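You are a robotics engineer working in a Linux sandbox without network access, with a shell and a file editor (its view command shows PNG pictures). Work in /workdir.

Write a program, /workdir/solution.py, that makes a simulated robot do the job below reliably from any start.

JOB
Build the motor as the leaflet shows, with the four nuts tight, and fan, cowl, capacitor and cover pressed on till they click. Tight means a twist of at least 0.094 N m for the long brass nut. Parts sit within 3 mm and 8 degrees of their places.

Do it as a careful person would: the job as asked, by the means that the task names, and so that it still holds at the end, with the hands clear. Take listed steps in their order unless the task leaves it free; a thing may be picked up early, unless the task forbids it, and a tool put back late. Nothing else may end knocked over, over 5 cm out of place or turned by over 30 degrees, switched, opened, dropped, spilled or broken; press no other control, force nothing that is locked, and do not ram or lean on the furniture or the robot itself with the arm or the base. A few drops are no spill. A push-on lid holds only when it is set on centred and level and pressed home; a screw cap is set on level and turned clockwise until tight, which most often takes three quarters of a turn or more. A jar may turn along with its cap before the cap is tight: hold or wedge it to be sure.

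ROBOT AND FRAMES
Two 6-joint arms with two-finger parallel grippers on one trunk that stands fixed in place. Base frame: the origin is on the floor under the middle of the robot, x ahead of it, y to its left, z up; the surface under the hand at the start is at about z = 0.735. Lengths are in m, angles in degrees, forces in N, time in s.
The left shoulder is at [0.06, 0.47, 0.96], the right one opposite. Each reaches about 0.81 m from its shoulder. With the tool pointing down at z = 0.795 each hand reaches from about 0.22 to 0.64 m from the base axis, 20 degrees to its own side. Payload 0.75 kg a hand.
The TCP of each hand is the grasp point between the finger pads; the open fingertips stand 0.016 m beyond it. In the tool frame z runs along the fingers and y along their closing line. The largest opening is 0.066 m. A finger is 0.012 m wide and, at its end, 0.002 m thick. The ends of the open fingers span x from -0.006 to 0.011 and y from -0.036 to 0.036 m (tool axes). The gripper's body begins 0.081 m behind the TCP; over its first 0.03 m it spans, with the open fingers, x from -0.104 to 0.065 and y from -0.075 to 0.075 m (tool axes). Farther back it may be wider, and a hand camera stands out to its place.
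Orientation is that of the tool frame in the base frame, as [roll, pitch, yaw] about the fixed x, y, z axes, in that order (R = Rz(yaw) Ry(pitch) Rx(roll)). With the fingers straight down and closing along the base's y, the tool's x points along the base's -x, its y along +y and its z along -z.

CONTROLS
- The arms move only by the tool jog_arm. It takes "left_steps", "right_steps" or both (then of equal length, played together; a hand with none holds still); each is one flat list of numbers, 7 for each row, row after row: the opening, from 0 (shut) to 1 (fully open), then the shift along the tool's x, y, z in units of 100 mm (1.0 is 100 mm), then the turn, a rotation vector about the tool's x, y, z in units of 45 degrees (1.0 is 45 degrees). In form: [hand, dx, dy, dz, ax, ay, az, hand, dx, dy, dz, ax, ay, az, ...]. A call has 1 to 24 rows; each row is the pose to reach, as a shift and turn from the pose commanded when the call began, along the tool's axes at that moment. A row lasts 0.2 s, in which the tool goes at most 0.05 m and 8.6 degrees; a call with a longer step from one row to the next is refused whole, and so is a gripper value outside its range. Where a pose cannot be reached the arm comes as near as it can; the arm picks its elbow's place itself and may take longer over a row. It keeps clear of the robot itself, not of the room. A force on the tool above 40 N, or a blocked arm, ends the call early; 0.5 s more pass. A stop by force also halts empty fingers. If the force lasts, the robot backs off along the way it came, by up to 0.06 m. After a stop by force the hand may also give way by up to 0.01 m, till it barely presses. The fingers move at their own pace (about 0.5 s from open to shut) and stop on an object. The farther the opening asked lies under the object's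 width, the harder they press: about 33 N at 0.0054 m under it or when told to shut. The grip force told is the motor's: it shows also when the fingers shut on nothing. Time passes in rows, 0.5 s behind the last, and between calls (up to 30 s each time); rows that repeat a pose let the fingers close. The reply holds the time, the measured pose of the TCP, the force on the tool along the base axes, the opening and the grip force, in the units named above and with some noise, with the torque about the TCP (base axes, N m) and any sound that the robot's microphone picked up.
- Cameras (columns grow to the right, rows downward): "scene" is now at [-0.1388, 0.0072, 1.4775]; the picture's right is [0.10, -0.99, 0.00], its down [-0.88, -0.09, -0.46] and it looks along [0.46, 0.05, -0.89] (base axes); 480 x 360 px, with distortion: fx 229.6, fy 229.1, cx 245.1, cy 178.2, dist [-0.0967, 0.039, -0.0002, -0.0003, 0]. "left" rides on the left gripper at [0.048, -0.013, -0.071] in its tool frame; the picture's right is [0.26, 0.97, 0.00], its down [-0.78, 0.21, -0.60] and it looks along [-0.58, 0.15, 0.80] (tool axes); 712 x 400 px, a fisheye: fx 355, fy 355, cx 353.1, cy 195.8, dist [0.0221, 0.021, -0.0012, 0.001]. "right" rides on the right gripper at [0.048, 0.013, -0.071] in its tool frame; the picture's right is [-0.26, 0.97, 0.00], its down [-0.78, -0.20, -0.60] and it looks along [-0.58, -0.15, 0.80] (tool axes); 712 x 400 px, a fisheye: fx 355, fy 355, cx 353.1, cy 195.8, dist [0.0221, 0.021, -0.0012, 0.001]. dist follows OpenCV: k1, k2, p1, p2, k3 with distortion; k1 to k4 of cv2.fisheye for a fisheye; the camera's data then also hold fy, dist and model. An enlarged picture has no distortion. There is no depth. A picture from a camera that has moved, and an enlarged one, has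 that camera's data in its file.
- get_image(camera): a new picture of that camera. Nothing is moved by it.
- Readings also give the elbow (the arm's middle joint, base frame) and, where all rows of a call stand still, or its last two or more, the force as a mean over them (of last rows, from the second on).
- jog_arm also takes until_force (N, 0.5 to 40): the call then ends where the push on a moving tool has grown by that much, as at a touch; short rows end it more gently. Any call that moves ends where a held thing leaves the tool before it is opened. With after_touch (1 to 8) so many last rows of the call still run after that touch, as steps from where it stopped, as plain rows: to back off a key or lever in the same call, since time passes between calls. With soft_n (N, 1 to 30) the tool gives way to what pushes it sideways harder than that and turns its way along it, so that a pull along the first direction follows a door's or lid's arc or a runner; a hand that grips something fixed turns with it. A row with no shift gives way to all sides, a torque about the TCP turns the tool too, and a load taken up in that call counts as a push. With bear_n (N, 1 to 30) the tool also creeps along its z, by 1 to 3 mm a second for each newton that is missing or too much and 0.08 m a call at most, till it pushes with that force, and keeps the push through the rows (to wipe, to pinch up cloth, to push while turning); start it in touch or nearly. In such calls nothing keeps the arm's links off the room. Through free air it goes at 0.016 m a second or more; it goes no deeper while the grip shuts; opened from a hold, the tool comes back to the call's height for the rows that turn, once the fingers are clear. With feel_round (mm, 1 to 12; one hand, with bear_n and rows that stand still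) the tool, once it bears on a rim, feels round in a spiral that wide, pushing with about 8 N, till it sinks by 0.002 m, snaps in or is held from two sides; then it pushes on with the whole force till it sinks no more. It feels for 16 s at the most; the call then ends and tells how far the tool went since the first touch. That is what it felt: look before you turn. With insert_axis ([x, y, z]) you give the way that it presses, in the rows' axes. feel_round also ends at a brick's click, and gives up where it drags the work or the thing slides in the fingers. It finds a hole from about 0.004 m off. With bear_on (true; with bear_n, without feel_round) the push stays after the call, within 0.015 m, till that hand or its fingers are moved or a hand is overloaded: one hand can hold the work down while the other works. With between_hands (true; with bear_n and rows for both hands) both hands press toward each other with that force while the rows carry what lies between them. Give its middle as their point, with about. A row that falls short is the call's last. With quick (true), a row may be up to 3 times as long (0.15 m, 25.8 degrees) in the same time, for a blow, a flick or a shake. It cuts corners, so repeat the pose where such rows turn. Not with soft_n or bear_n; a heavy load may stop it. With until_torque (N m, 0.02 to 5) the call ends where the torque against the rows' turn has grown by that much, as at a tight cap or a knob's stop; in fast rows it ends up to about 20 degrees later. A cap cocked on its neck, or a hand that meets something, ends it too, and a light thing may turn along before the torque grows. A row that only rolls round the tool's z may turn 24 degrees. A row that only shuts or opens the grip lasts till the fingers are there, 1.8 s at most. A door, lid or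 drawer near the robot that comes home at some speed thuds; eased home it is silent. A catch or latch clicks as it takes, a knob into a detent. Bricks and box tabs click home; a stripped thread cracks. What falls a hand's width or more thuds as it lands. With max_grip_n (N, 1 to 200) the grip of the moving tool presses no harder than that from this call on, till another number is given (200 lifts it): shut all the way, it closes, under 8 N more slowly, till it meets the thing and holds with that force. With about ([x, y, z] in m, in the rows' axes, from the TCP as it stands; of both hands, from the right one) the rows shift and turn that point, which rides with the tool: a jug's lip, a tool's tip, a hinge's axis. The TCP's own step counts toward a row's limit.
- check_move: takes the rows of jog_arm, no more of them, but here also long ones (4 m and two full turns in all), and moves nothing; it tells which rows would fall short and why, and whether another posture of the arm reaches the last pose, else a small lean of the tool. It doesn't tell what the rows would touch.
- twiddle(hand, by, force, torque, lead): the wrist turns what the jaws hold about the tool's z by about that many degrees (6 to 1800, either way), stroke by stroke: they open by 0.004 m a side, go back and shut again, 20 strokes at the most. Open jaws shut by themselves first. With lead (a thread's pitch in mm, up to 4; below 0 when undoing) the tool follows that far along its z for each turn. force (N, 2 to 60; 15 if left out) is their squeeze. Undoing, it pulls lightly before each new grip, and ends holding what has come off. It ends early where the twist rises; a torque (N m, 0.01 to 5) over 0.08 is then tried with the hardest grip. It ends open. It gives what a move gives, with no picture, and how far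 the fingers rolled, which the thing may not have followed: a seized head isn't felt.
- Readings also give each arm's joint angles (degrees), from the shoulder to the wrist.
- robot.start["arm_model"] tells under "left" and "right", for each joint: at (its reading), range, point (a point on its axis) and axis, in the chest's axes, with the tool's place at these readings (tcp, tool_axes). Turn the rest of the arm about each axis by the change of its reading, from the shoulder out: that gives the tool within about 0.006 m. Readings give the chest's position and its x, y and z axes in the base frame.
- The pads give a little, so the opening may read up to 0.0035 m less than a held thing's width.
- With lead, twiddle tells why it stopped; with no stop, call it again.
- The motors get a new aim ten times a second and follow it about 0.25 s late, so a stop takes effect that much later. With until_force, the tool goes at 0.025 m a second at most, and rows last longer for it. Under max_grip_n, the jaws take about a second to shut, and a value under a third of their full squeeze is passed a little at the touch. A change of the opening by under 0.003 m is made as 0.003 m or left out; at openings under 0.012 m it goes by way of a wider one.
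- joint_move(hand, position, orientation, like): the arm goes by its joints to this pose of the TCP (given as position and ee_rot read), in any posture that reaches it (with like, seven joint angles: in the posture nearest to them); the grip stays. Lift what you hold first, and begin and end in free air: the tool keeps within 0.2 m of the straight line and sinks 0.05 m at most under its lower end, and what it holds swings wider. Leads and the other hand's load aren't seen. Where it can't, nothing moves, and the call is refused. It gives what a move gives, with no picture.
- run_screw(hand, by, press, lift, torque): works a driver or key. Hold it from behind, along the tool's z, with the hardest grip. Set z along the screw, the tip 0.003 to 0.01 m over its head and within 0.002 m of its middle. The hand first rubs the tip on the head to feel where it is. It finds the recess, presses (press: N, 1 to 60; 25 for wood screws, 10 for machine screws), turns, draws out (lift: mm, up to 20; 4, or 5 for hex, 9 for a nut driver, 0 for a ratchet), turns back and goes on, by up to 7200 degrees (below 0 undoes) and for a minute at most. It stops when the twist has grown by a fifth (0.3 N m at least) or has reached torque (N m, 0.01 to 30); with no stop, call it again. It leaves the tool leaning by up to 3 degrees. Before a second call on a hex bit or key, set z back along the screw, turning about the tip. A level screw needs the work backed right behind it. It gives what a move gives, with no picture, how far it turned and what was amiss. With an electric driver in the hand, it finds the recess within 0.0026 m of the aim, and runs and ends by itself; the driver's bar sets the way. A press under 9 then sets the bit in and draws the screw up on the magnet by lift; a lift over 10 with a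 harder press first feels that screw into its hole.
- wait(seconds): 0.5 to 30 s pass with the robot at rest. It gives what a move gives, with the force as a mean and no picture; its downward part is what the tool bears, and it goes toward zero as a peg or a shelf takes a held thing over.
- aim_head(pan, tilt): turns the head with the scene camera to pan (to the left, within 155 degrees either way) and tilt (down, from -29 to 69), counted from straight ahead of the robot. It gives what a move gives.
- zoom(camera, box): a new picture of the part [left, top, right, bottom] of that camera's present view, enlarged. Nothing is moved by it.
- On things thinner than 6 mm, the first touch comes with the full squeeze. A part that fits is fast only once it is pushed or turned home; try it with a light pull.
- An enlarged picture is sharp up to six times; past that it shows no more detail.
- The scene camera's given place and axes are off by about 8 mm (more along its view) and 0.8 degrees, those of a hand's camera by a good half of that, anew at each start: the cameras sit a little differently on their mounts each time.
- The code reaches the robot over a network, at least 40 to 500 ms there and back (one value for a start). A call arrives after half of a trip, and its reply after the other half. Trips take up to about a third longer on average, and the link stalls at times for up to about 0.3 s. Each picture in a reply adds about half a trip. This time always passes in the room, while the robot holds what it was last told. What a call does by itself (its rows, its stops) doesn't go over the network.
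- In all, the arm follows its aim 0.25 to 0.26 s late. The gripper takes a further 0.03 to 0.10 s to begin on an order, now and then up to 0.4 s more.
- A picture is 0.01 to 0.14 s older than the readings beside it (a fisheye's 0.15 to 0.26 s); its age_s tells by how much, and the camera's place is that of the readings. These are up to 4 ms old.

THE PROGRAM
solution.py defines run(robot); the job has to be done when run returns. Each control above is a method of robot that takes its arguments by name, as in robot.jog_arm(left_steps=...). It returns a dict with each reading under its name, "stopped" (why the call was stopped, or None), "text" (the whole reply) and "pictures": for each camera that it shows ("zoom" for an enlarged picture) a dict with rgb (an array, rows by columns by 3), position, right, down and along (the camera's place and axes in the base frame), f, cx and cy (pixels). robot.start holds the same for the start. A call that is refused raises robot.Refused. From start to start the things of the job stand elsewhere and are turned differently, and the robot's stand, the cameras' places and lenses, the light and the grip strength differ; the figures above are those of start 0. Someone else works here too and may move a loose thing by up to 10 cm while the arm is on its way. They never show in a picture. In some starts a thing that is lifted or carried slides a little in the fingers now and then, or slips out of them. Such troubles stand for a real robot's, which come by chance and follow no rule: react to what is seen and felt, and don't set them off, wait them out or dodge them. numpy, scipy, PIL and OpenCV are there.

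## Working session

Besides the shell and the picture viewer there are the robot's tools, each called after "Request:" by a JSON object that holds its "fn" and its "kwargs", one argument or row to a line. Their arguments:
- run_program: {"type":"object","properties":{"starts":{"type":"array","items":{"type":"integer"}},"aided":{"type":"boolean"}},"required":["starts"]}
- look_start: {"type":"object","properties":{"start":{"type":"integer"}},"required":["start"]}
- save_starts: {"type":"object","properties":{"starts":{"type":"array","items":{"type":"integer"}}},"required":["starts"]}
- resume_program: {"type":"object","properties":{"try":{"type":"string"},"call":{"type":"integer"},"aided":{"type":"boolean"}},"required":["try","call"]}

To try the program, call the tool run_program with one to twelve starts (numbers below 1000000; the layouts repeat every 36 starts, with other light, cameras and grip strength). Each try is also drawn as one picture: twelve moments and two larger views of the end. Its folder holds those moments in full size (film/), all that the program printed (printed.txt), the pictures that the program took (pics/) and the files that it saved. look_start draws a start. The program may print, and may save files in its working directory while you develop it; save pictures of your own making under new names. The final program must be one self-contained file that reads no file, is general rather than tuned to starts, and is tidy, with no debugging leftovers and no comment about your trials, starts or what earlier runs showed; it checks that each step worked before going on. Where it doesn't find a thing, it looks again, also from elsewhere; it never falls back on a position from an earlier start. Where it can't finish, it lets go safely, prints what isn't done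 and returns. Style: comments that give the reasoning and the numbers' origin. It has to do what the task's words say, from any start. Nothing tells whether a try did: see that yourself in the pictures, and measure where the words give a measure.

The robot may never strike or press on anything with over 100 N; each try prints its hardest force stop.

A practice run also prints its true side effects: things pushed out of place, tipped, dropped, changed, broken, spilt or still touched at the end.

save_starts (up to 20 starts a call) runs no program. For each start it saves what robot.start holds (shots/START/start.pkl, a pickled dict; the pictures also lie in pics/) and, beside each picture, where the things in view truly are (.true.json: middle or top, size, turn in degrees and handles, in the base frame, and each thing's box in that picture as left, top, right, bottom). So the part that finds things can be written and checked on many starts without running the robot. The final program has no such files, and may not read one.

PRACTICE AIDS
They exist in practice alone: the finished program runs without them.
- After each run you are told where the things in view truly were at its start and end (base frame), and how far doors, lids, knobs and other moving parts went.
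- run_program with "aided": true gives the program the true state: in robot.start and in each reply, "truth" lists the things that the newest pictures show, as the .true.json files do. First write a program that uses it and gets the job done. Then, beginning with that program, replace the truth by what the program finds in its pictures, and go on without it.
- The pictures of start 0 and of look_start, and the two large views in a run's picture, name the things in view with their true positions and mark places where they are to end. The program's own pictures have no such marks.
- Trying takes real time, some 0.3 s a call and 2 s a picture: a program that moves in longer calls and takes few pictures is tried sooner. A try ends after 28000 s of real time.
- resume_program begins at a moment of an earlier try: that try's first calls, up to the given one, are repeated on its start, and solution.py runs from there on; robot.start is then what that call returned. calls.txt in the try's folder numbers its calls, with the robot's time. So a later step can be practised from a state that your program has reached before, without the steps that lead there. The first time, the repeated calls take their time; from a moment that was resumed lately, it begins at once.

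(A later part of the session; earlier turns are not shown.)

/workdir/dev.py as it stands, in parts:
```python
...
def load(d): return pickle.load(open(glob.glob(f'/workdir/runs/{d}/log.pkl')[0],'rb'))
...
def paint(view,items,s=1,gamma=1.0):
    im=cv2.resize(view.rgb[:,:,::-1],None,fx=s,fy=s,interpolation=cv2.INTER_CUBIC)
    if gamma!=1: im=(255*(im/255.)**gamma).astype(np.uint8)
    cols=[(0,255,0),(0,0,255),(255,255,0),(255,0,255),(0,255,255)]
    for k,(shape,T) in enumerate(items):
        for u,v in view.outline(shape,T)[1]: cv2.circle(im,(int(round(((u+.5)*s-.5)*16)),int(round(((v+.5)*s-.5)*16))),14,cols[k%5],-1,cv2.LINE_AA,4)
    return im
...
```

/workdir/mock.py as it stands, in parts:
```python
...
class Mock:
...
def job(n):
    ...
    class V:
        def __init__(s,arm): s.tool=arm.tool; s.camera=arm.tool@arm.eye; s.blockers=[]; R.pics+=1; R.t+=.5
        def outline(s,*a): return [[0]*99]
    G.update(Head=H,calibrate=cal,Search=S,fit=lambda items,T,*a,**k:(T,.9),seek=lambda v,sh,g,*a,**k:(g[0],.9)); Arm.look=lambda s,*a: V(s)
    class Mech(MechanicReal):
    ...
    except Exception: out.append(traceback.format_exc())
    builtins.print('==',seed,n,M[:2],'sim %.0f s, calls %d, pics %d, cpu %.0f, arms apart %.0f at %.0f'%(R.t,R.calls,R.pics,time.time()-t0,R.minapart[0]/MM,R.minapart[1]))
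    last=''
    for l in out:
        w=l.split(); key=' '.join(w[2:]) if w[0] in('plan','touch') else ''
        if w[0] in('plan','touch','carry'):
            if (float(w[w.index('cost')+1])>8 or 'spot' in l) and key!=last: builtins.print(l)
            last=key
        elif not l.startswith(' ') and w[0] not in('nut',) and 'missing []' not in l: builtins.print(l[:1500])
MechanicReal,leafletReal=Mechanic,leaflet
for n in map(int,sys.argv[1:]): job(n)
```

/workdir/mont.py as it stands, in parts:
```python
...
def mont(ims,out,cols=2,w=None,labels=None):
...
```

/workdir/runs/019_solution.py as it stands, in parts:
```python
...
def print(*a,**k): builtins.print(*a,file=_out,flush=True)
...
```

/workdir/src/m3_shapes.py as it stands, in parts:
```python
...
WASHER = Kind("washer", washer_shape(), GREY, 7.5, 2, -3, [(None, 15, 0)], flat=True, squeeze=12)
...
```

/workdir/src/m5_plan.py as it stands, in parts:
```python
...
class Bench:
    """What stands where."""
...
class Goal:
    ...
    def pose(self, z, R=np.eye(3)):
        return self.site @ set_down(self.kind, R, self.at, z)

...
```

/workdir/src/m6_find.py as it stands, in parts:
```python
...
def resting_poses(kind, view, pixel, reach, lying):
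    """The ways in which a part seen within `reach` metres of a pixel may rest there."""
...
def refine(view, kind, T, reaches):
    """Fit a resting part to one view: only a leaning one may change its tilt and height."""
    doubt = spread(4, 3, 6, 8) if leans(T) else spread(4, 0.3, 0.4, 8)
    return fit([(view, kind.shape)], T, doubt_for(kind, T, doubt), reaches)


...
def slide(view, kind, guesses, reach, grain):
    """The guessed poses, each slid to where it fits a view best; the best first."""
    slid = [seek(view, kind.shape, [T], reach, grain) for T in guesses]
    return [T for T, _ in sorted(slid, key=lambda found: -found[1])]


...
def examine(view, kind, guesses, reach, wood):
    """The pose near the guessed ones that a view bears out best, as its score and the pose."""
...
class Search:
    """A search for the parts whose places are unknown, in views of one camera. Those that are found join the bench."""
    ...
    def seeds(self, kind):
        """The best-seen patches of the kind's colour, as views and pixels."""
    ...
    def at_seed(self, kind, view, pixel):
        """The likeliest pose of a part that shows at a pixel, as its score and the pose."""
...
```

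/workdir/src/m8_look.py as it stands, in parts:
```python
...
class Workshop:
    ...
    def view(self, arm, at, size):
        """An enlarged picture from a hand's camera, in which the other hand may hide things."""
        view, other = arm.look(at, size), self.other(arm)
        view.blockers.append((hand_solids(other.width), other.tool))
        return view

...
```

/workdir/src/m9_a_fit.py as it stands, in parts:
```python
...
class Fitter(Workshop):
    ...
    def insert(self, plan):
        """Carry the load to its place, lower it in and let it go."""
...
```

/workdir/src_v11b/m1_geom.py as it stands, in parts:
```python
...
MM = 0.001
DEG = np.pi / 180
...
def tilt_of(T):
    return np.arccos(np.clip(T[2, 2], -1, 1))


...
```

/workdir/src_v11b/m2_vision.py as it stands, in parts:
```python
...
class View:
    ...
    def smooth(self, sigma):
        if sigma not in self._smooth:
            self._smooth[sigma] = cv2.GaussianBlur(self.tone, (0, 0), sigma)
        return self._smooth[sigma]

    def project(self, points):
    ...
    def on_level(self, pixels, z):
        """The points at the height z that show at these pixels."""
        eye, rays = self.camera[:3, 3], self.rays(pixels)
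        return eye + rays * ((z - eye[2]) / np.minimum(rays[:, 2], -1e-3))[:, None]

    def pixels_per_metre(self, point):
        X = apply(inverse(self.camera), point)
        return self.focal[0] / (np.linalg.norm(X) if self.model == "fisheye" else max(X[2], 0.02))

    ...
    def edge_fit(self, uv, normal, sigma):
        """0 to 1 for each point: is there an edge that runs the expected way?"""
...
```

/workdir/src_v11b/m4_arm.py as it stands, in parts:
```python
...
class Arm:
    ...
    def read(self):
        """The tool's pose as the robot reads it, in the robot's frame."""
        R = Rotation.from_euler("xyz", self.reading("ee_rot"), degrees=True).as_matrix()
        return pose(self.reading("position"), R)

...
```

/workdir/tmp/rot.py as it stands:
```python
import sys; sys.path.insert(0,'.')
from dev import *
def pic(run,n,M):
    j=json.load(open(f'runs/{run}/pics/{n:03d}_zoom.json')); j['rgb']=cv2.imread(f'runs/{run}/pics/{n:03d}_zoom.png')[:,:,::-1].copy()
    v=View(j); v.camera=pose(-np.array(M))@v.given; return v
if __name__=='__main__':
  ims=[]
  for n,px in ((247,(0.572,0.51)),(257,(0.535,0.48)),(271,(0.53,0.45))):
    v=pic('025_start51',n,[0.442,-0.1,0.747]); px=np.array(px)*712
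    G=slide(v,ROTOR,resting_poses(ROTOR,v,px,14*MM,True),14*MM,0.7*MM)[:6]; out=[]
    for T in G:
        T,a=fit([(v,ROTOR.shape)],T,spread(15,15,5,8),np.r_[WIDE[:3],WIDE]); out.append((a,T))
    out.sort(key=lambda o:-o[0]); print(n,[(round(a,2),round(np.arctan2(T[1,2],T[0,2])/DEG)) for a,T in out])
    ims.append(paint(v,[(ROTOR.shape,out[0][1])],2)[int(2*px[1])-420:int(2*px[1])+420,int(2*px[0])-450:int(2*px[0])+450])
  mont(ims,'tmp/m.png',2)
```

```bash
cd /workdir && python3 - <<'E'
t=open('mock.py').read()
t=t.replace("        def outline(s,*a): return [[0]*99]","        def outline(s,*a): return [[0]*99]\n        def project(s,*a): return np.zeros((1,2))")
t=t.replace("for n in map(int,sys.argv[1:]): job(n)","if __name__=='__main__':\n    for n in map(int,sys.argv[1:]): job(n)")
t=t.replace("builtins.print(l[:1500])","builtins.print(l[-700:])").replace("elif not l.startswith(' ')","elif (not l.startswith(' ') or 'early' in l)")
open('mock.py','w').write(t)
E
(timeout 400 python3 -u mock.py 16 > tmp/s1.txt 2>&1 &) ; cat > tmp/edge.py <<'E'
import sys; sys.path.insert(0,'.'); sys.path.insert(0,'tmp')
from rot import *
M,L=pickle.load(open('tmp/lay8.pkl','rb')); print(M)
ims=[]
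for n,px in ((595,(201,72)),(637,(136,250)),(639,(197,92))):
    v=pic('025_start44',n,M); px=np.array(px)*712/300
    b=Bench(pose(-M)); b.parts=[]
    S=Search(b,[v],close=True); t=time.time()
    sc,T=S.at_seed(WASHER,v,px); print(n,'score %.2f'%sc,None if T is None else (T[:3,3]/MM,tilt_of(T)/DEG),'%.1fs'%(time.time()-t))
    print('  seeds',[tuple(p) for _,p in S.seeds(WASHER)],px, 'lying',examine(v,WASHER,resting_poses(WASHER,v,px,9*MM,True),9*MM,S.wood)[0])
    x,y=px.astype(int)*3
    im=paint(v,[(WASHER.shape,T)] if T is not None else [],3); ims.append(np.pad(im,((200,200),(200,200),(0,0)))[y:y+400,x:x+400])
mont(ims,'tmp/m.png',3)
E
timeout 200 python3 tmp/edge.py 2>&1 | tail -20
```

```text
[0.45 0.01 0.74]
595 score 0.09 (array([ 73.29, 165.78,   7.65]), np.float64(91.6777907645311)) 0.5s
  seeds [(np.int64(290), np.int64(294)), (np.int64(42), np.int64(190)), (np.int64(554), np.int64(354)), (np.int64(78), np.int64(374)), (np.int64(218), np.int64(366)), (np.int64(194), np.int64(370)), (np.int64(518), np.int64(358)), (np.int64(110), np.int64(354)), (np.int64(158), np.int64(374))] [477.04 170.88] lying 0.13970971857644957
637 score 0.00 None 0.4s
  seeds [(np.int64(266), np.int64(374)), (np.int64(314), np.int64(246)), (np.int64(106), np.int64(282)), (np.int64(154), np.int64(514)), (np.int64(262), np.int64(258)), (np.int64(214), np.int64(674)), (np.int64(54), np.int64(610)), (np.int64(178), np.int64(326)), (np.int64(234), np.int64(262))] [322.77 593.33] lying 2.0656285634742865e-05
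639 score 0.00 (array([ 75.61, 172.68,   0.02]), np.float64(0.064984109436642)) 0.5s
  seeds [(np.int64(438), np.int64(398)), (np.int64(234), np.int64(218)), (np.int64(182), np.int64(226)), (np.int64(182), np.int64(194)), (np.int64(94), np.int64(34)), (np.int64(226), np.int64(326)), (np.int64(694), np.int64(478)), (np.int64(174), np.int64(306)), (np.int64(638), np.int64(342))] [467.55 218.35] lying 0.011944766808305442
```

View /workdir/tmp/m.png

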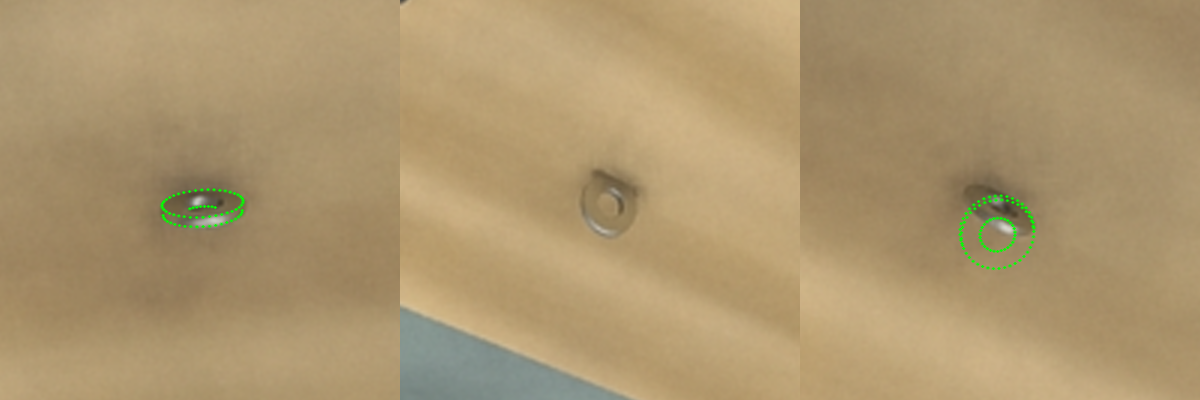

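```bash
cd /workdir && cat > tmp/edge2.py <<'E'
import sys; sys.path.insert(0,'.'); sys.path.insert(0,'tmp')
from rot import *
M,L=pickle.load(open('tmp/lay8.pkl','rb'))
def specks(view,size):
    grey=np.log(view.smooth(1.0)[...,1]).astype(np.float32)
    e=np.abs(grey-cv2.GaussianBlur(grey,(0,0),0.35*size))
    return cv2.GaussianBlur(e,(0,0),0.6*size)
for n,px in ((595,(201,72)),(637,(136,250)),(639,(197,92))):
    v=pic('025_start44',n,M); px=np.array(px)*712/300
    b=Bench(pose(-M)); b.parts=[]
    S=Search(b,[v],close=True); t=time.time()
    for lying in (True,False):
        G=slide(v,WASHER,resting_poses(WASHER,v,px,9*MM,lying),9*MM,0.7*MM)[:6]
        F=[refine(v,WASHER,T,np.array([2.5,2,1.5,1,1])*MM) for T in G]
        print(n,lying,[(round(a,2),round(v.edge_fit(*v.outline(WASHER.shape,T)[1:],1.0).mean(),2)) for T,a in F])
    s=7.5*MM*v.pixels_per_metre(v.on_level(px,0)[0]); m=specks(v,s); print('  px/size',s,'speck at',m[int(px[1]),int(px[0])],'pcts',np.percentile(m,[25,50,75,90]))
E
timeout 200 python3 tmp/edge2.py 2>&1 | tail -20; grep -n "def smooth" -A12 src/m2_vision.py;  grep -n "def edge_fit" -A16 src/m2_vision.py; cat tmp/s1.txt | cut -c1-200
```

```text
595 True [(np.float64(0.9), np.float64(0.4)), (np.float64(0.76), np.float64(0.37)), (np.float64(0.86), np.float64(0.41)), (np.float64(0.7), np.float64(0.38)), (np.float64(0.9), np.float64(0.4)), (np.float64(0.44), np.float64(0.27))]
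595 False [(np.float64(0.31), np.float64(0.22))]
  px/size 13.060871376988795 speck at 0.035675496 pcts [0.   0.02 0.04 0.07]
637 True [(np.float64(0.6), np.float64(0.41)), (np.float64(0.53), np.float64(0.41)), (np.float64(0.75), np.float64(0.39)), (np.float64(0.53), np.float64(0.35)), (np.float64(0.76), np.float64(0.33)), (np.float64(0.75), np.float64(0.37))]
637 False [(np.float64(0.47), np.float64(0.37))]
  px/size 9.655583894913477 speck at 0.021699144 pcts [0.   0.01 0.02 0.04]
639 True [(np.float64(0.81), np.float64(0.41)), (np.float64(0.71), np.float64(0.41)), (np.float64(0.8), np.float64(0.41)), (np.float64(0.48), np.float64(0.32)), (np.float64(0.8), np.float64(0.41)), (np.float64(0.7), np.float64(0.41))]
639 False [(np.float64(0.38), np.float64(0.21))]
  px/size 12.38543082098134 speck at 0.03516187 pcts [0.   0.01 0.03 0.06]
137:    def smooth(self, sigma):
138-        if sigma not in self._smooth:
139-            self._smooth[sigma] = cv2.GaussianBlur(self.tone, (0, 0), sigma)
140-        return self._smooth[sigma]
141-
142-    def project(self, points):
143-        X = apply(inverse(self.camera), np.atleast_2d(points))
144-        if self.model == "fisheye":
145-            r = np.maximum(np.hypot(X[:, 0], X[:, 1]), 1e-12)
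146-            angle = np.arctan2(r, X[:, 2])
147-            xy = X[:, :2] * (angle * np.polyval([*self.dist[::-1], 1], angle ** 2) / r)[:, None]
148-        else:
149-            xy = X[:, :2] / np.maximum(X[:, 2:], 1e-4)
214:    def edge_fit(self, uv, normal, sigma):
215-        """0 to 1 for each point: is there an edge that runs the expected way?"""
216-        key = ("slopes", sigma)
217-        if key not in self._smooth:
218-            gx, gy = (cv2.Sobel(self.smooth(sigma), cv2.CV_32F, k, 1 - k, scale=sigma / 8) for k in (1, 0))
219-            xx, xy, yy = (gx * gx).sum(2), (gx * gy).sum(2), (gy * gy).sum(2)
220-            # Doubled angle, as light-to-dark and dark-to-light count alike; 0.2 is a faint but real edge.
221-            self._smooth[key] = np.dstack([xx - yy, 2 * xy]) / (xx + yy + 0.2 ** 2)[..., None]
222-        doubled = np.stack([normal[..., 0] ** 2 - normal[..., 1] ** 2, 2 * normal[..., 0] * normal[..., 1]], -1)
223-        agree = (sample(self._smooth[key], uv, cv2.BORDER_CONSTANT) * doubled).sum(-1)
224-        return np.maximum(agree, 0) ** 2
225-
226-
227-def sample(image, pixels, border=cv2.BORDER_REPLICATE):
228-    """Bilinear samples at an array of pixel positions of two or three dimensions."""
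229-    grid = np.asarray(pixels, np.float32)
230-    out = cv2.remap(image, grid if grid.ndim == 3 else grid[None], None, cv2.INTER_LINEAR, borderMode=border)
```

```bash
cd /workdir && sed -n 125,300p src/m5_plan.py; cat tmp/s1.txt | cut -c1-200
```

```text
    """The hand drawn back to its own side, above everything and out of the head camera's way."""
    return joints_for(side, pose(SHOULDER[side] + [0.28, 0, 0.10], tool_axes(0, 0)))


def lies(T):
    return tilt_of(T) > 60 * DEG


class Grasp:
    """The tool's pose in a part's frame, with the pads' distance when shut on it and when open.

    `twist` turns the part's frame as it rests into its frame as it is held. With `skew`, the hand is turned about the
    vertical from square to a lying part, which it then pinches corner to corner.
    """

    def __init__(self, kind, heading, lean, width, ahead, height, twist=np.eye(4), cost=0.0, skew=0.0):
        R = tool_axes(heading, lean)
        if kind.flat:  # a leaning finger touches with its lower corner, so that little of it reaches below the grip
            self.pad = FINGERTIP + [4.4 * MM * min(1, lean / (25 * DEG)), 0, 0]
        else:  # square to a round part's axis, the fingertips have to pass its widest place
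            self.pad = FINGERTIP - UP * (4 if width < 40 * MM else 1.5) * MM * max(0, 4 * abs(np.sin(lean)) - 3)
        self.tool = pose(rot_z(heading) @ [ahead, 0, height] - R @ self.pad, R)
        if skew:
            self.tool = pose(kind.middle, rot(rot_z(heading) @ [skew, 0, 0])) @ shifted(self.tool, -kind.middle)
        self.heading, self.lean, self.height, self.twist, self.cost = heading, lean, height, twist, cost
        self.style = (lean, width, ahead, height, skew)
        self.shaky = ahead != 0 or abs(lean) > 61 * DEG and kind.weight > 3
        self.least, self.width = width, width * np.cos(skew) + kind.height * abs(np.sin(skew))
        self.wide = min(Arm.JAWS, self.width + 12 * MM)
        self.loose = min(Arm.JAWS, self.width + 5 * MM)


class Tamp(Grasp):
    """The fingertips, `width` apart, on a part's top. When they lean, they touch it with their lowest corners."""

    def __init__(self, kind, lean, width):
        super().__init__(kind, 0, lean, width, 0, kind.height)
        self.pad = FINGERTIP + [6.5 * MM * min(1, lean / (8 * DEG)), 0, 0]
        self.tool[:3, 3] = kind.height * UP - self.tool[:3, :3] @ self.pad
        self.loose = width


def grasps(kind, T, makeshift, stays_lying):
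    """The grasps that come at a part at T from above: the usual ones, or else makeshifts for a part in a bad place."""
    holds, heights, twists, skews = kind.holds, [kind.grip], [np.eye(4)], [0]
    leans = np.arange(0, 61 if tilt_of(T) < 5 * DEG else 91, 2.5 if makeshift else 5)
    if lies(T):
        leans = np.arange(-150, 151, 5 if makeshift else 10)
        if kind is not ROTOR:  # held near its middle, it does not swing
            heights = [0.65 * kind.height, 0.5 * kind.height][:1 + makeshift]
        if kind is NUT:  # it lies on a flat, so it is taken across the corners; and either end may be the top
            holds, twists = [(30, 14.9, 0)], [np.eye(4), pose([0, 0, kind.height], rot_x(np.pi))]
            if makeshift and stays_lying:  # close to the tray's edge, the jaws have to shut along that
                leans, skews = np.arange(50, 131, 10), np.arange(-75, 91, 15) * DEG
                heights = np.linspace(0.25, 0.75, 5) * kind.height
    elif kind is NUT and T[2, 3] < TABLE / 2 and makeshift:  # on the table it may stand close to the tray's edge
        heights = [15 * MM]
    elif T[2, 3] < 4 * MM:  # off its holder, a thin ring cannot be reached under
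        heights = [max(kind.grip, 0.4 * MM)]
    if makeshift and not lies(T):
        if kind in (COVER, NUT):  # the jaws square it up as they shut
            twists = [pose(R=rot_z(angle * DEG))
                      for angle in (range(-20, 21, 10) if kind is COVER else range(-25, 31, 5))]
        elif not kind.fold or kind is SHIELD:  # friction holds it by a chord on the near side, up to 10 degrees off
            holds = [(None, width * np.cos(angle), -width / 2 * np.sin(angle)) for _, width, _ in holds
                     for angle in np.array([0, 5, 10]) * DEG]
    for (heading, width, ahead), lean, twist in itertools.product(holds, leans * DEG, twists):
        for turn in (np.arange(0, 360, 7.5 if heading is None else 360 / kind.fold) + (heading or 0)) * DEG:
            up = T[2, :3] @ twist[:3, :3] @ tool_axes(turn, lean)
            if up[2] < -0.45 and abs(up[1]) < (0.15 if lies(T) else 0.45):
                cost = (max(np.arccos(min(-up[2], 1)), 0 if lies(T) else lean) / (30 * DEG)) ** 2
                cost += makeshift * (1 + (3 * abs(yaw_of(twist)) if twist[2, 2] > 0 else 0)
                                     + (30 * -ahead / width if heading is None else 0))
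                for height, skew in itertools.product(heights, skews):
                    yield Grasp(kind, turn, lean, width * MM, ahead * MM, height, twist,
                                cost + abs(np.sin(2 * skew)), skew)


def backed(T, by):
    return shifted(T, -by * T[:3, 2])


def strain(arm, poses):
    """How awkward the postures for these tool poses are; infinite if one cannot be reached."""
    worst = 0.0
    for T in poses:
        q = arm.geometry.joints(T)
        # Within 0.16 m of the waist's axis, the hand would meet its own arm.
        if not within_limits(q) or np.linalg.norm((T[:3, 3] - arm.geometry.shoulder)[:2]) < 0.16:
            return np.inf
        # The hand follows its command badly near the shoulder's stop, with a nearly straight elbow or wrist, and
        # with a much rolled forearm.
        _, shoulder, elbow, roll, pitch, spin = q / DEG
        worst = max(worst, max(0, shoulder - 67) / 2 + max(0, 52 - elbow) / 11 + max(0, 34 - elbow) / 6
                    + max(0, 30 - pitch) / 12 + (roll / 70) ** 2 + (spin / 160) ** 2)
    return worst


def can_lift(arm, q, weight, margin=0.2):
    """The shoulder's motor is at its limit when gravity pulls the joint 2.5 degrees from its command."""
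    return q is not None and (not weight or arm.sag(q, weight)[1] < (2.5 - margin) * DEG)


def crowding(gap, enough, least):
    """The cost of passing something by a gap."""
    return np.inf if gap < least else 6 * max(0, 1 - gap / enough) ** 2


LOOK_FROM = 45 * MM  # how far the open hand stands back from a part to look at it


def approach(bench, arm, part, T, grasp):
    """The cost of getting the open hand round a part to T, and whether it has to come straight down for that."""
    hand = hand_points(grasp.wide)
    at_grasp = apply(T, hand)
    # The finger's points lie 2 mm outside its true corners, so they may seem to touch the floor.
    if ((at_grasp[:, 2] - floor_under(at_grasp)).min() < (-2 if part.kind.flat else 0.5 - 2.5 * np.sin(tilt_of(T))) * MM
            or part.kind.shape.distance(apply(grasp.tool, hand)).min() < 1.5 * MM):
        return np.inf, False

    def cramp(poses):
        return max(crowding(bench.room(apply(X, hand), [part], floor=False), 10 * MM, 2.5 * MM) + strain(arm, [X])
                   for X in poses)

    there = cramp([T, shifted(T, 15 * MM * UP)])
    if there == np.inf:
        return there, False
    cost, from_above = min((max(there, cramp([backed(T, LOOK_FROM / 2), backed(T, LOOK_FROM)])), False),
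                           (max(there, cramp([shifted(T, 30 * MM * UP)])) + 2.5, True))
    return cost + bench.distrust(arm, T), from_above


def way_out(bench, arm, part, T, grasp):
    """The shortest level shift after which a part taken with the tool at T can be raised, or None.

    A heavy part far out has to be drawn nearer first, and one beside the robot's platform away from it.
    """
    points = np.vstack([hand_points(grasp.width)[::2], apply(inverse(grasp.tool), part.kind.hull)])

    def clear(shifts):
        return all(bench.room(apply(shifted(T, shift), points), [part], floor=False) > 2 * MM for shift in shifts)

    weight = part.kind.weight
    for margin, far in itertools.product((0.2, 0.05) if weight else [0], np.arange(0, 201, 20) * MM):
        for turn in np.array([180, 160, 200, 135, 225, 90, 270, 45, 315, 0] if far else [0]) * DEG:
            shift = rot_z(azimuth(arm, T[:3, 3]) + turn) @ [far, 0, 0]
            q = arm.geometry.joints(shifted(T, shift + 25 * MM * UP))
            if (within_limits(q) and can_lift(arm, q, weight, margin)
                    and clear(shift * gone / far + (3 if weight else 15) * MM * UP
                              for gone in np.arange(20 * MM, far + MM, 10 * MM))
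                    and clear(shift + height * MM * UP for height in (40, 70, 100))):
                return shift
    return None


def place_crowding(bench, part, grasp, poses, rise):
    """The cost of letting a part go with the tool at these poses, and of rising from there."""
    hand = hand_points(grasp.loose)
    gap = 30 * MM
    # The fingertips may end just above what the part sits on, so the test begins a little higher.
    for T, height in itertools.product(poses, np.linspace(3.5 * MM, rise, 2 + int(rise / (20 * MM)))):
        gap = min(gap, bench.room(apply(shifted(T, height * UP), hand), [part]))
        if gap < 1 * MM:
            break
    return crowding(gap, 5 * MM, 1 * MM)


class Goal:
    """A place for a part on `site`, with the heights (mm) of its foot: clear of everything, first able to touch,
    where it is let go, and home.

    `within`: how well it has to be aimed. `caught`: once below this it cannot go astray. `slack`: how far above home
    it may stay. `fold`: the symmetry of the fit, as for a Kind. `tamps`: the openings with which fingertips can press
    on the part. `clicks`: it is a push fit. `onto`: the goal of a part that it goes over, and that may lean.
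    `gently`: it is eased in by sight, not by feel. `jams`: the tilt (degrees) from which a press on its middle is of
    no use.
```

```bash
cd /workdir && sed -n 300,585p src/m5_plan.py; cat devlog.py
```

```text
    no use.
    """

    def __init__(self, site, kind, at, clear, entry, release, home, within=0.9, caught=None, slack=1.2, fold=0,
                 tamps=(), clicks=False, onto=None, gently=False, jams=90):
        self.site, self.kind, self.at, self.fold = site, kind, np.array(at) * MM, fold
        self.clear, self.entry, self.release, self.home = clear * MM, entry * MM, release * MM, home * MM
        self.within, self.caught, self.slack = within * MM, (caught or max(entry - 2.5, release + 2)) * MM, slack * MM
        self.tamps, self.clicks, self.onto, self.gently, self.jams = tamps, clicks, onto, gently, jams * DEG
        self.part, self.plan, self.stuck = None, None, False  # the part that has been let go here, and how
        self.lying = False

    def pose(self, z, R=np.eye(3)):
        return self.site @ set_down(self.kind, R, self.at, z)

    def attitudes(self, grasp):
        """The ways in which the part may be turned here, each with a cost."""
        if self.fold and not isinstance(grasp, Tamp):
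            return [(0.0, rot_z(yaw * DEG)) for yaw in np.arange(0, 360, 360 / self.fold)]
        return [(0.0, rot_z(yaw * DEG - grasp.heading)) for yaw in np.arange(0, 360, 7.5)]

    def prospect(self, R):
        """What is still to be done for a part that is left here."""
        return 0.0


class Spot(Goal):
    """A free place on the tray where a part is set down, to be taken up again with a better grip.

    `outlook` gives the cost of going on from a resting pose.
    """

    def __init__(self, kind, at, lying, outlook):
        # Where the fingertips reach below a thin ring, it has to drop the last few millimetres.
        super().__init__(np.eye(4), kind, at / MM, 25, 0, max(0, 3 - kind.grip / MM) * (kind.grip < 0), 0)
        self.lying, self.outlook, self.known = lying, outlook, {}

    def attitudes(self, grasp):
        # Let go at up to 0.6 of the angle at which it would tip over, a part rocks back upright.
        topples = np.arctan(min(self.kind.radius, 30 * MM) / (self.kind.height / 2))
        most = min(0.6 * topples, 30 * DEG) * (self.kind is not NUT)
        tips = ([(0, np.pi / 2), (0, -np.pi / 2)] if self.lying
                else [(3 * share ** 2, share * most) for share in {0, 0.5, 1} if most or not share])
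        hinge = rot_z(grasp.heading) @ [0, 1, 0]
        return [(cost, rot_z(yaw - grasp.heading) @ rot(hinge * tip)) for cost, tip in tips
                for yaw in np.arange(0, 360, 30 if self.lying else 15) * DEG]

    def rest(self, R):
        """The pose in which the part ends when let go in the attitude R."""
        return self.pose(0, on_side(np.arctan2(R[1, 2], R[0, 2])) if self.lying else rot_z(yaw_of(R)))

    def prospect(self, R):
        key = round(np.arctan2(R[1, 2], R[0, 2]) / (30 * DEG)) % 12 if self.lying else 0
            self.known[key] = self.outlook(self.rest(R))


class Plan:
    """A way to move a part: it is taken (`from_above`, or along the fingers), drawn out by `drag` and left at `goal`
    in the attitude R."""

    def __init__(self, cost, part=None, goal=None, arm=None, grasp=None, R=None, from_above=False, drag=None):
        self.cost, self.part, self.goal, self.arm, self.grasp, self.R = cost, part, goal, arm, grasp, R
        self.from_above, self.drag = from_above, drag
        self.trail = []  # where the part's foot was, step by step, on its last way down
        # At a nut: how many rows of a stroke are done, and the height added to the command.
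        self.turned, self.trim = 0, 0.0

    def __bool__(self):
        return bool(self.cost < np.inf)

    @property
    def pick(self):
        """The tool's pose as it takes the part."""
        return self.part.pose @ self.grasp.twist @ self.grasp.tool

    def tool(self, z, turn=0.0):
        """The tool's pose with the part at the height z, turned clockwise by `turn`."""
        return self.goal.pose(z, rot_z(-turn) @ self.R) @ self.grasp.tool


def cheapest(plans):
    return min(plans, key=lambda plan: plan.cost, default=Plan(np.inf))


def plan_placing(bench, arm, part, grasp, goal, heights=None, sweep=0.0):
    """The best way to have a part at a goal, given how it is held: at these heights, and turned by up to `sweep`."""
    options, heights = [], heights or [goal.release]
    for cost, R in goal.attitudes(grasp):
        there = [goal.pose(z, rot_z(-turn) @ R) @ grasp.tool for turn in sorted({0, sweep / 2, sweep}) for z in heights]
        above = goal.pose(goal.clear, R) @ grasp.tool
        cost += 2 * strain(arm, there + [above])
        if cost < np.inf:
            too_heavy = not can_lift(arm, arm.geometry.joints(above), part.kind.weight, 0.05)
            options.append((cost + 3 * too_heavy, R, there))
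    best = Plan(np.inf)
    for cost, R, there in sorted(options, key=lambda option: option[0]):
        if cost >= best.cost:
            break
        cost += place_crowding(bench, part, grasp, there, goal.clear - heights[0])
        if cost < best.cost:
            best = cheapest([best, Plan(cost + goal.prospect(R), part, goal, arm, grasp, R)])
    return best


def plan_touch(bench, arms, goal, grasp_at, heights, sweep=0.0):
    """The best way to get at the part that has been left at a goal; `grasp_at` gives the grasp for a lean."""
    best = Plan(np.inf)
    for lean, arm in itertools.product(np.arange(0, 61, 5) * DEG, arms):
        cost = (lean / (30 * DEG)) ** 2
        if cost < best.cost:
            plan = plan_placing(bench, arm, goal.part, grasp_at(lean), goal, heights, sweep)
            plan.cost += cost
            best = cheapest([best, plan])
    return best


def hung(arm, start, grasp):
    """The tool's pose when a rotor that lay at `start` hangs upright in this grasp, above where it is taken."""
    foot = apply(start, ROTOR.grip * UP) * [1, 1, 0] + 30 * MM * UP
    return pose(foot, rot_z(azimuth(arm, foot))) @ grasp.tool


def plan_hanging(bench, arm, part, start, goal):
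    """The best way to place a rotor that lies at `start`. It swings upright in the fingers, so any lean can be had."""
    plans = []
    for lean in np.arange(0, 61, 10) * DEG:
        plans.append(plan_placing(bench, arm, part, Grasp(ROTOR, 0, lean, 10 * MM, 0, ROTOR.grip), goal))
        if plans[-1]:
            plans[-1].cost += (lean / (30 * DEG)) ** 2 + strain(arm, [hung(arm, start, plans[-1].grasp)])
    return cheapest(plans)


def swings_up(part, start, goal):
    return part.kind is ROTOR and lies(start) and not goal.lying


def plan_move(bench, arms, part, start, goal, makeshift=False):
    """The best way to take a part from the pose `start` to a goal in one go."""
    options, placings, best, swings = [], {}, Plan(np.inf), swings_up(part, start, goal)
    for grasp in grasps(part.kind, start, makeshift, goal.lying):
        T = start @ grasp.twist @ grasp.tool
        options += [(grasp.cost + strain(arm, [T]), arm, grasp, T) for arm in arms]
    for least, arm, grasp, T in sorted(options, key=lambda option: option[0]):
        # Grasps that differ only by a turn which the goal allows are set down alike.
        key = arm if swings else (arm, grasp.style, goal.fold and round(grasp.heading / DEG, 1) % (360 / goal.fold))
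        if least + (placings[key].cost if key in placings else 0) >= best.cost:
            continue
        cost, from_above = approach(bench, arm, part, T, grasp)
        if cost + grasp.cost >= best.cost:
            continue
        if key not in placings:
            placings[key] = (plan_hanging(bench, arm, part, start, goal) if swings
                             else plan_placing(bench, arm, part, grasp, goal))
        placing = placings[key]
        # A hold by a chord, or on a much tilted part, is good for a short way only.
        cost += grasp.cost + placing.cost + 8 * (not isinstance(goal, Spot) and grasp.shaky)
        drag = way_out(bench, arm, part, T, grasp) if cost < best.cost else None
        if drag is not None:
            R = placing.R @ rot_z(placing.grasp.heading - grasp.heading)
            cost += np.linalg.norm(drag) / (60 * MM)
            best = cheapest([best, Plan(cost, part, goal, arm, grasp, R, from_above, drag)])
    return best


def room_on_tray(bench, part, lying):
    """A grid of places on the tray, and the gap that would stay round a part at each."""
    grid = np.array([(x, y, 15) for x in range(-140, 121, 20) for y in range(-380, 381, 20)]) * MM
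    room = np.min([shape.distance(apply(inverse(T), grid * [1, 1, level]), 0.2)
                   for shape, T in bench.solids([part]) + bench.fixed[1:3] for level in (0.1, 1)], axis=0)
    inside = np.minimum(grid[:, :2] - np.array(TRAY[0]) * MM, np.array(TRAY[1]) * MM - grid[:, :2]).min(1)
    room = np.minimum(room, inside + 10 * MM)
    return grid, room - (part.kind.size if lying else part.kind.radius)


def free_spots(bench, part, arms, lying):
    """Places on the tray with room for a part and a leaning hand: the best near each arm, and the best for both."""
    grid, room = room_on_tray(bench, part, lying)
    # A hand that points down is at ease about 0.42 m from its shoulder, and at its end 0.2 m farther.
    beyond = [np.linalg.norm((grid - arm.geometry.shoulder)[:, :2], axis=1) - 0.42 for arm in arms]
    unease = [(far / 0.1) ** 2 + 30 * (far > 0.2) for far in beyond]
    tight = np.where(room > 12 * MM, (np.maximum(0, 70 * MM - room) / (20 * MM)) ** 2, np.inf)
    picks = {np.argmin(tight + cost) for cost in unease + [np.max(unease, axis=0)]}
    return [grid[k, :2] for k in picks if tight[k] < np.inf]


def plan_putting_down(bench, arm, grasp):
    """The nearest free place where an arm can set its load down just as it hangs."""
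    part = arm.load
    grid, room = room_on_tray(bench, part, lies(part.pose))
    for at in grid[np.argsort(np.linalg.norm(grid - part.middle, axis=1) + 20 * np.maximum(0, 20 * MM - room))]:
        R = rot_z(azimuth(arm, at) - azimuth(arm, part.middle)) @ part.pose[:3, :3]
        plan = Plan(0, part, Spot(part.kind, at[:2], lies(part.pose), None), arm, grasp, R)
        if (strain(arm, [plan.tool(0), plan.tool(25 * MM)]) < np.inf
                and place_crowding(bench, part, grasp, [plan.tool(plan.goal.release)], 25 * MM) < np.inf):
            return plan
    raise Trouble(f"there is no place to set the {part.kind.name} down")


def plan_via_spot(bench, arms, part, goal, plan_to):
    """The best of the plans that `plan_to` gives for free spots, counting what then remains to reach the goal."""
    def onward(T):
        return 3 + (plan_move(bench, arms, part, T, goal).cost if goal else 0)

    def standing(at):
        return Spot(part.kind, at, False, onward)

    def lying(at):
        def outlook(T):
            cost = onward(T)
            return cost if cost < np.inf or not stands else 3 + plan_move(bench, arms, part, T, standing(at)).cost
        return Spot(part.kind, at, True, outlook)

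    stands = part.kind is not ROTOR  # the rotor cannot stand on its tip
    best = cheapest(plan_to(standing(at)) for at in free_spots(bench, part, arms, False) if stands)
    for at in () if part.kind.flat else free_spots(bench, part, arms, True):
        best = best or plan_to(lying(at))
    return best


def plan_part(bench, arms, part, goal, good_enough):
    """The first move that brings a part to a goal: straight there if that is easy, else by way of a free spot."""
    best = Plan(np.inf)
    for makeshift in (False, True):
        def plan_to(target):
            return plan_move(bench, arms, part, part.pose, target, makeshift)

        if goal and best.cost > good_enough:
            best = cheapest([best, plan_to(goal)])
        if best.cost > good_enough:
            staged = plan_via_spot(bench, arms, part, goal, plan_to)
            best = staged if staged.cost < best.cost - 1 else best
        good_enough = 18
    return best


def plan_job(bench, arms, parts, goal, good_enough):
    """The first move toward getting one of the parts to a goal, be it to clear a neighbour out of the way."""
    best = cheapest(plan_move(bench, arms, part, part.pose, goal) for part in parts)
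    for part in parts:
        if best.cost > good_enough:
            best = cheapest([best, plan_part(bench, arms, part, goal, good_enough)])
    for part, other in itertools.product(parts, bench.loose()):
        if not best and other is not part and np.linalg.norm(other.middle - part.middle) < 0.15:
            bench.parts.remove(other)
            helps = plan_part(bench, arms, part, goal, 30)
            bench.parts.append(other)
            if helps:
                best = plan_part(bench, arms, other, None, 12)
    return best


def shut_in(bench, arms, part):
    """Is a loose part much harder to take up once the motor has grown to its full size?"""
    motor = Shape().tube(0, 30, FLANGE_TOP, 153)
    for x, y, _ in rectangle(ROD, ROD, 0):
        motor.tube(0, 8, 114, 140, (x, y))
    bench.fixed.append((motor, bench.base))
    later = plan_part(bench, arms, part, None, 12).cost
    bench.fixed.pop()
    return later > 9 and later > plan_part(bench, arms, part, None, 12).cost + 3


def plan_toppling(bench, arms, part):
    """The arm that best pushes over a flat part on its edge, the tool's first pose, and the way of the push."""
    kind, top, hand, options = part.kind, unit(part.pose[:3, 2] * [1, 1, 0]), hand_points(0), []
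    ways = [-top] if kind.radius > 20 * MM else [-top, top]  # the small rings are alike on both sides
    for arm, way, turn, lean in itertools.product(arms, ways, np.arange(-60, 61, 20) * DEG, np.arange(0, 46, 15) * DEG):
        R = tool_axes(azimuth(arm, part.middle) + turn, lean)
        T = pose(part.middle + 0.4 * kind.radius * UP - R @ Tamp(kind, lean, 0).pad, R)
        start = shifted(T, -(kind.height / 2 + 16 * MM) * way)
        path = [shifted(start, 30 * MM * UP), start, T, shifted(T, 0.8 * kind.radius * way)]
        rooms = [bench.room(apply(X, hand), [part] * (k > 1), floor=False) for k, X in enumerate(path)]
        fallen = bench.room((part.middle + 1.5 * kind.radius * way)[None], [part], floor=False)
        cost = strain(arm, path) + lean + crowding(min(rooms), 8 * MM, 2 * MM) + crowding(fallen, kind.radius, -np.inf)
        options.append((cost + bench.distrust(arm, start), arm, start, way))
    cost, *best = min(options, key=lambda option: option[0])
    if cost == np.inf:
        raise Trouble(f"no hand can push the {kind.name} over")
    return best


# ---------------------------------------------------------------- ways through the air

def drawn_in(arm, T):
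import pickle, time, traceback, os, base64, zlib
np.set_printoptions(precision=2, suppress=True, linewidth=200)
def d6(d): return f"{d[:3]*1000} {np.degrees(d[3:])}"
class Log:
    def __init__(s, robot): s.r=robot; s.log=[('start',{},robot.start)]; s.start=robot.start; s.Refused=robot.Refused; s.notes=[]; s.truth={}
    def __getattr__(s, n):
        def f(**k):
            t0=time.time(); rep=getattr(s.r,n)(**k); keep=dict(rep); keep['real']=time.time()-t0
            if rep.get('pictures'): keep['pictures']={c:{a:b for a,b in p.items() if a!='rgb'} for c,p in rep['pictures'].items()}
            s.log.append((n,k,keep)); return rep
        return f
    def note(s, tag, **k): s.notes.append((len(s.log)-1,tag,k))
    def save(s): pickle.dump((s.log,s.notes),open('log.pkl','wb'))
def _globals_by_id(): return {id(v):k for k,v in globals().items() if isinstance(v,(Kind,Shape,Goal,type)) or callable(v)}
def freeze(obj):
    import io; names=_globals_by_id()
    class P(pickle.Pickler):
        def persistent_id(s,o):
            if isinstance(o,Log): return ('robot',)
            if isinstance(o,(Kind,Shape)) and id(o) in names: return ('g',names[id(o)])
            if isinstance(o,type) and o.__module__==Kind.__module__: return ('g',o.__name__)
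            if isinstance(o,np.ndarray) and o.ndim==3 and o.size>50000: return ('z',o.shape,str(o.dtype))
            if isinstance(o,dict) and 'truth' in o: return ('d',pickle.dumps({k:v for k,v in o.items() if k not in('truth','pictures')}))
        def reducer_override(s,o):
            if type(o).__module__==Kind.__module__ and not isinstance(o,type): return (object.__new__,(type(o),),o.__dict__)
            return NotImplemented
    b=io.BytesIO(); P(b,2).dump(obj); return base64.b64encode(zlib.compress(b.getvalue())).decode()
def thaw(text,robot):
    import io
    class U(pickle.Unpickler):
        def persistent_load(s,p): return robot if p[0]=='robot' else globals()[p[1]] if p[0]=='g' else np.zeros(p[1],p[2]) if p[0]=='z' else pickle.loads(p[1])
    return U(io.BytesIO(zlib.decompress(base64.b64decode(text)))).load()
def checkpoint(robot,name,obj):
    robot.wait(seconds=0.5); robot.note('checkpoint',name=name,state=freeze(obj)); robot.save()
def run(robot):
    t0=time.time(); c0=time.process_time(); robot=Log(robot)
    try: main(robot)
    except Exception: print(traceback.format_exc()); say(traceback.format_exc()[-300:])
    robot.save(); say('calls',len(robot.log),'real %.0f cpu %.0f'%(time.time()-t0,time.process_time()-c0))
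import builtins
_out=open('out.txt','w')
def print(*a,**k): builtins.print(*a,file=_out,flush=True)
def say(*a): print(*a); builtins.print(*a)

def describe(pl):
    T=pl.tool(0)
    return (f"{pl.part.kind.name} {pl.arm.side} lean {pl.grasp.lean/DEG:.0f} head {np.degrees(np.arctan2(-T[0,1],T[1,1])):.0f} cost {pl.cost:.1f}"+(f" drag {pl.drag/MM}" if pl.drag is not None and pl.drag.any() else '')
            +' above'*pl.from_above+(f" -> spot {pl.goal.at/MM} lying {pl.goal.lying} tilt {tilt_of(pl.R)/DEG:.0f}" if isinstance(pl.goal,Spot) else '')+(' ahead %.1f'%(pl.grasp.style[2]/MM) if pl.grasp.style[2] else ''))
```

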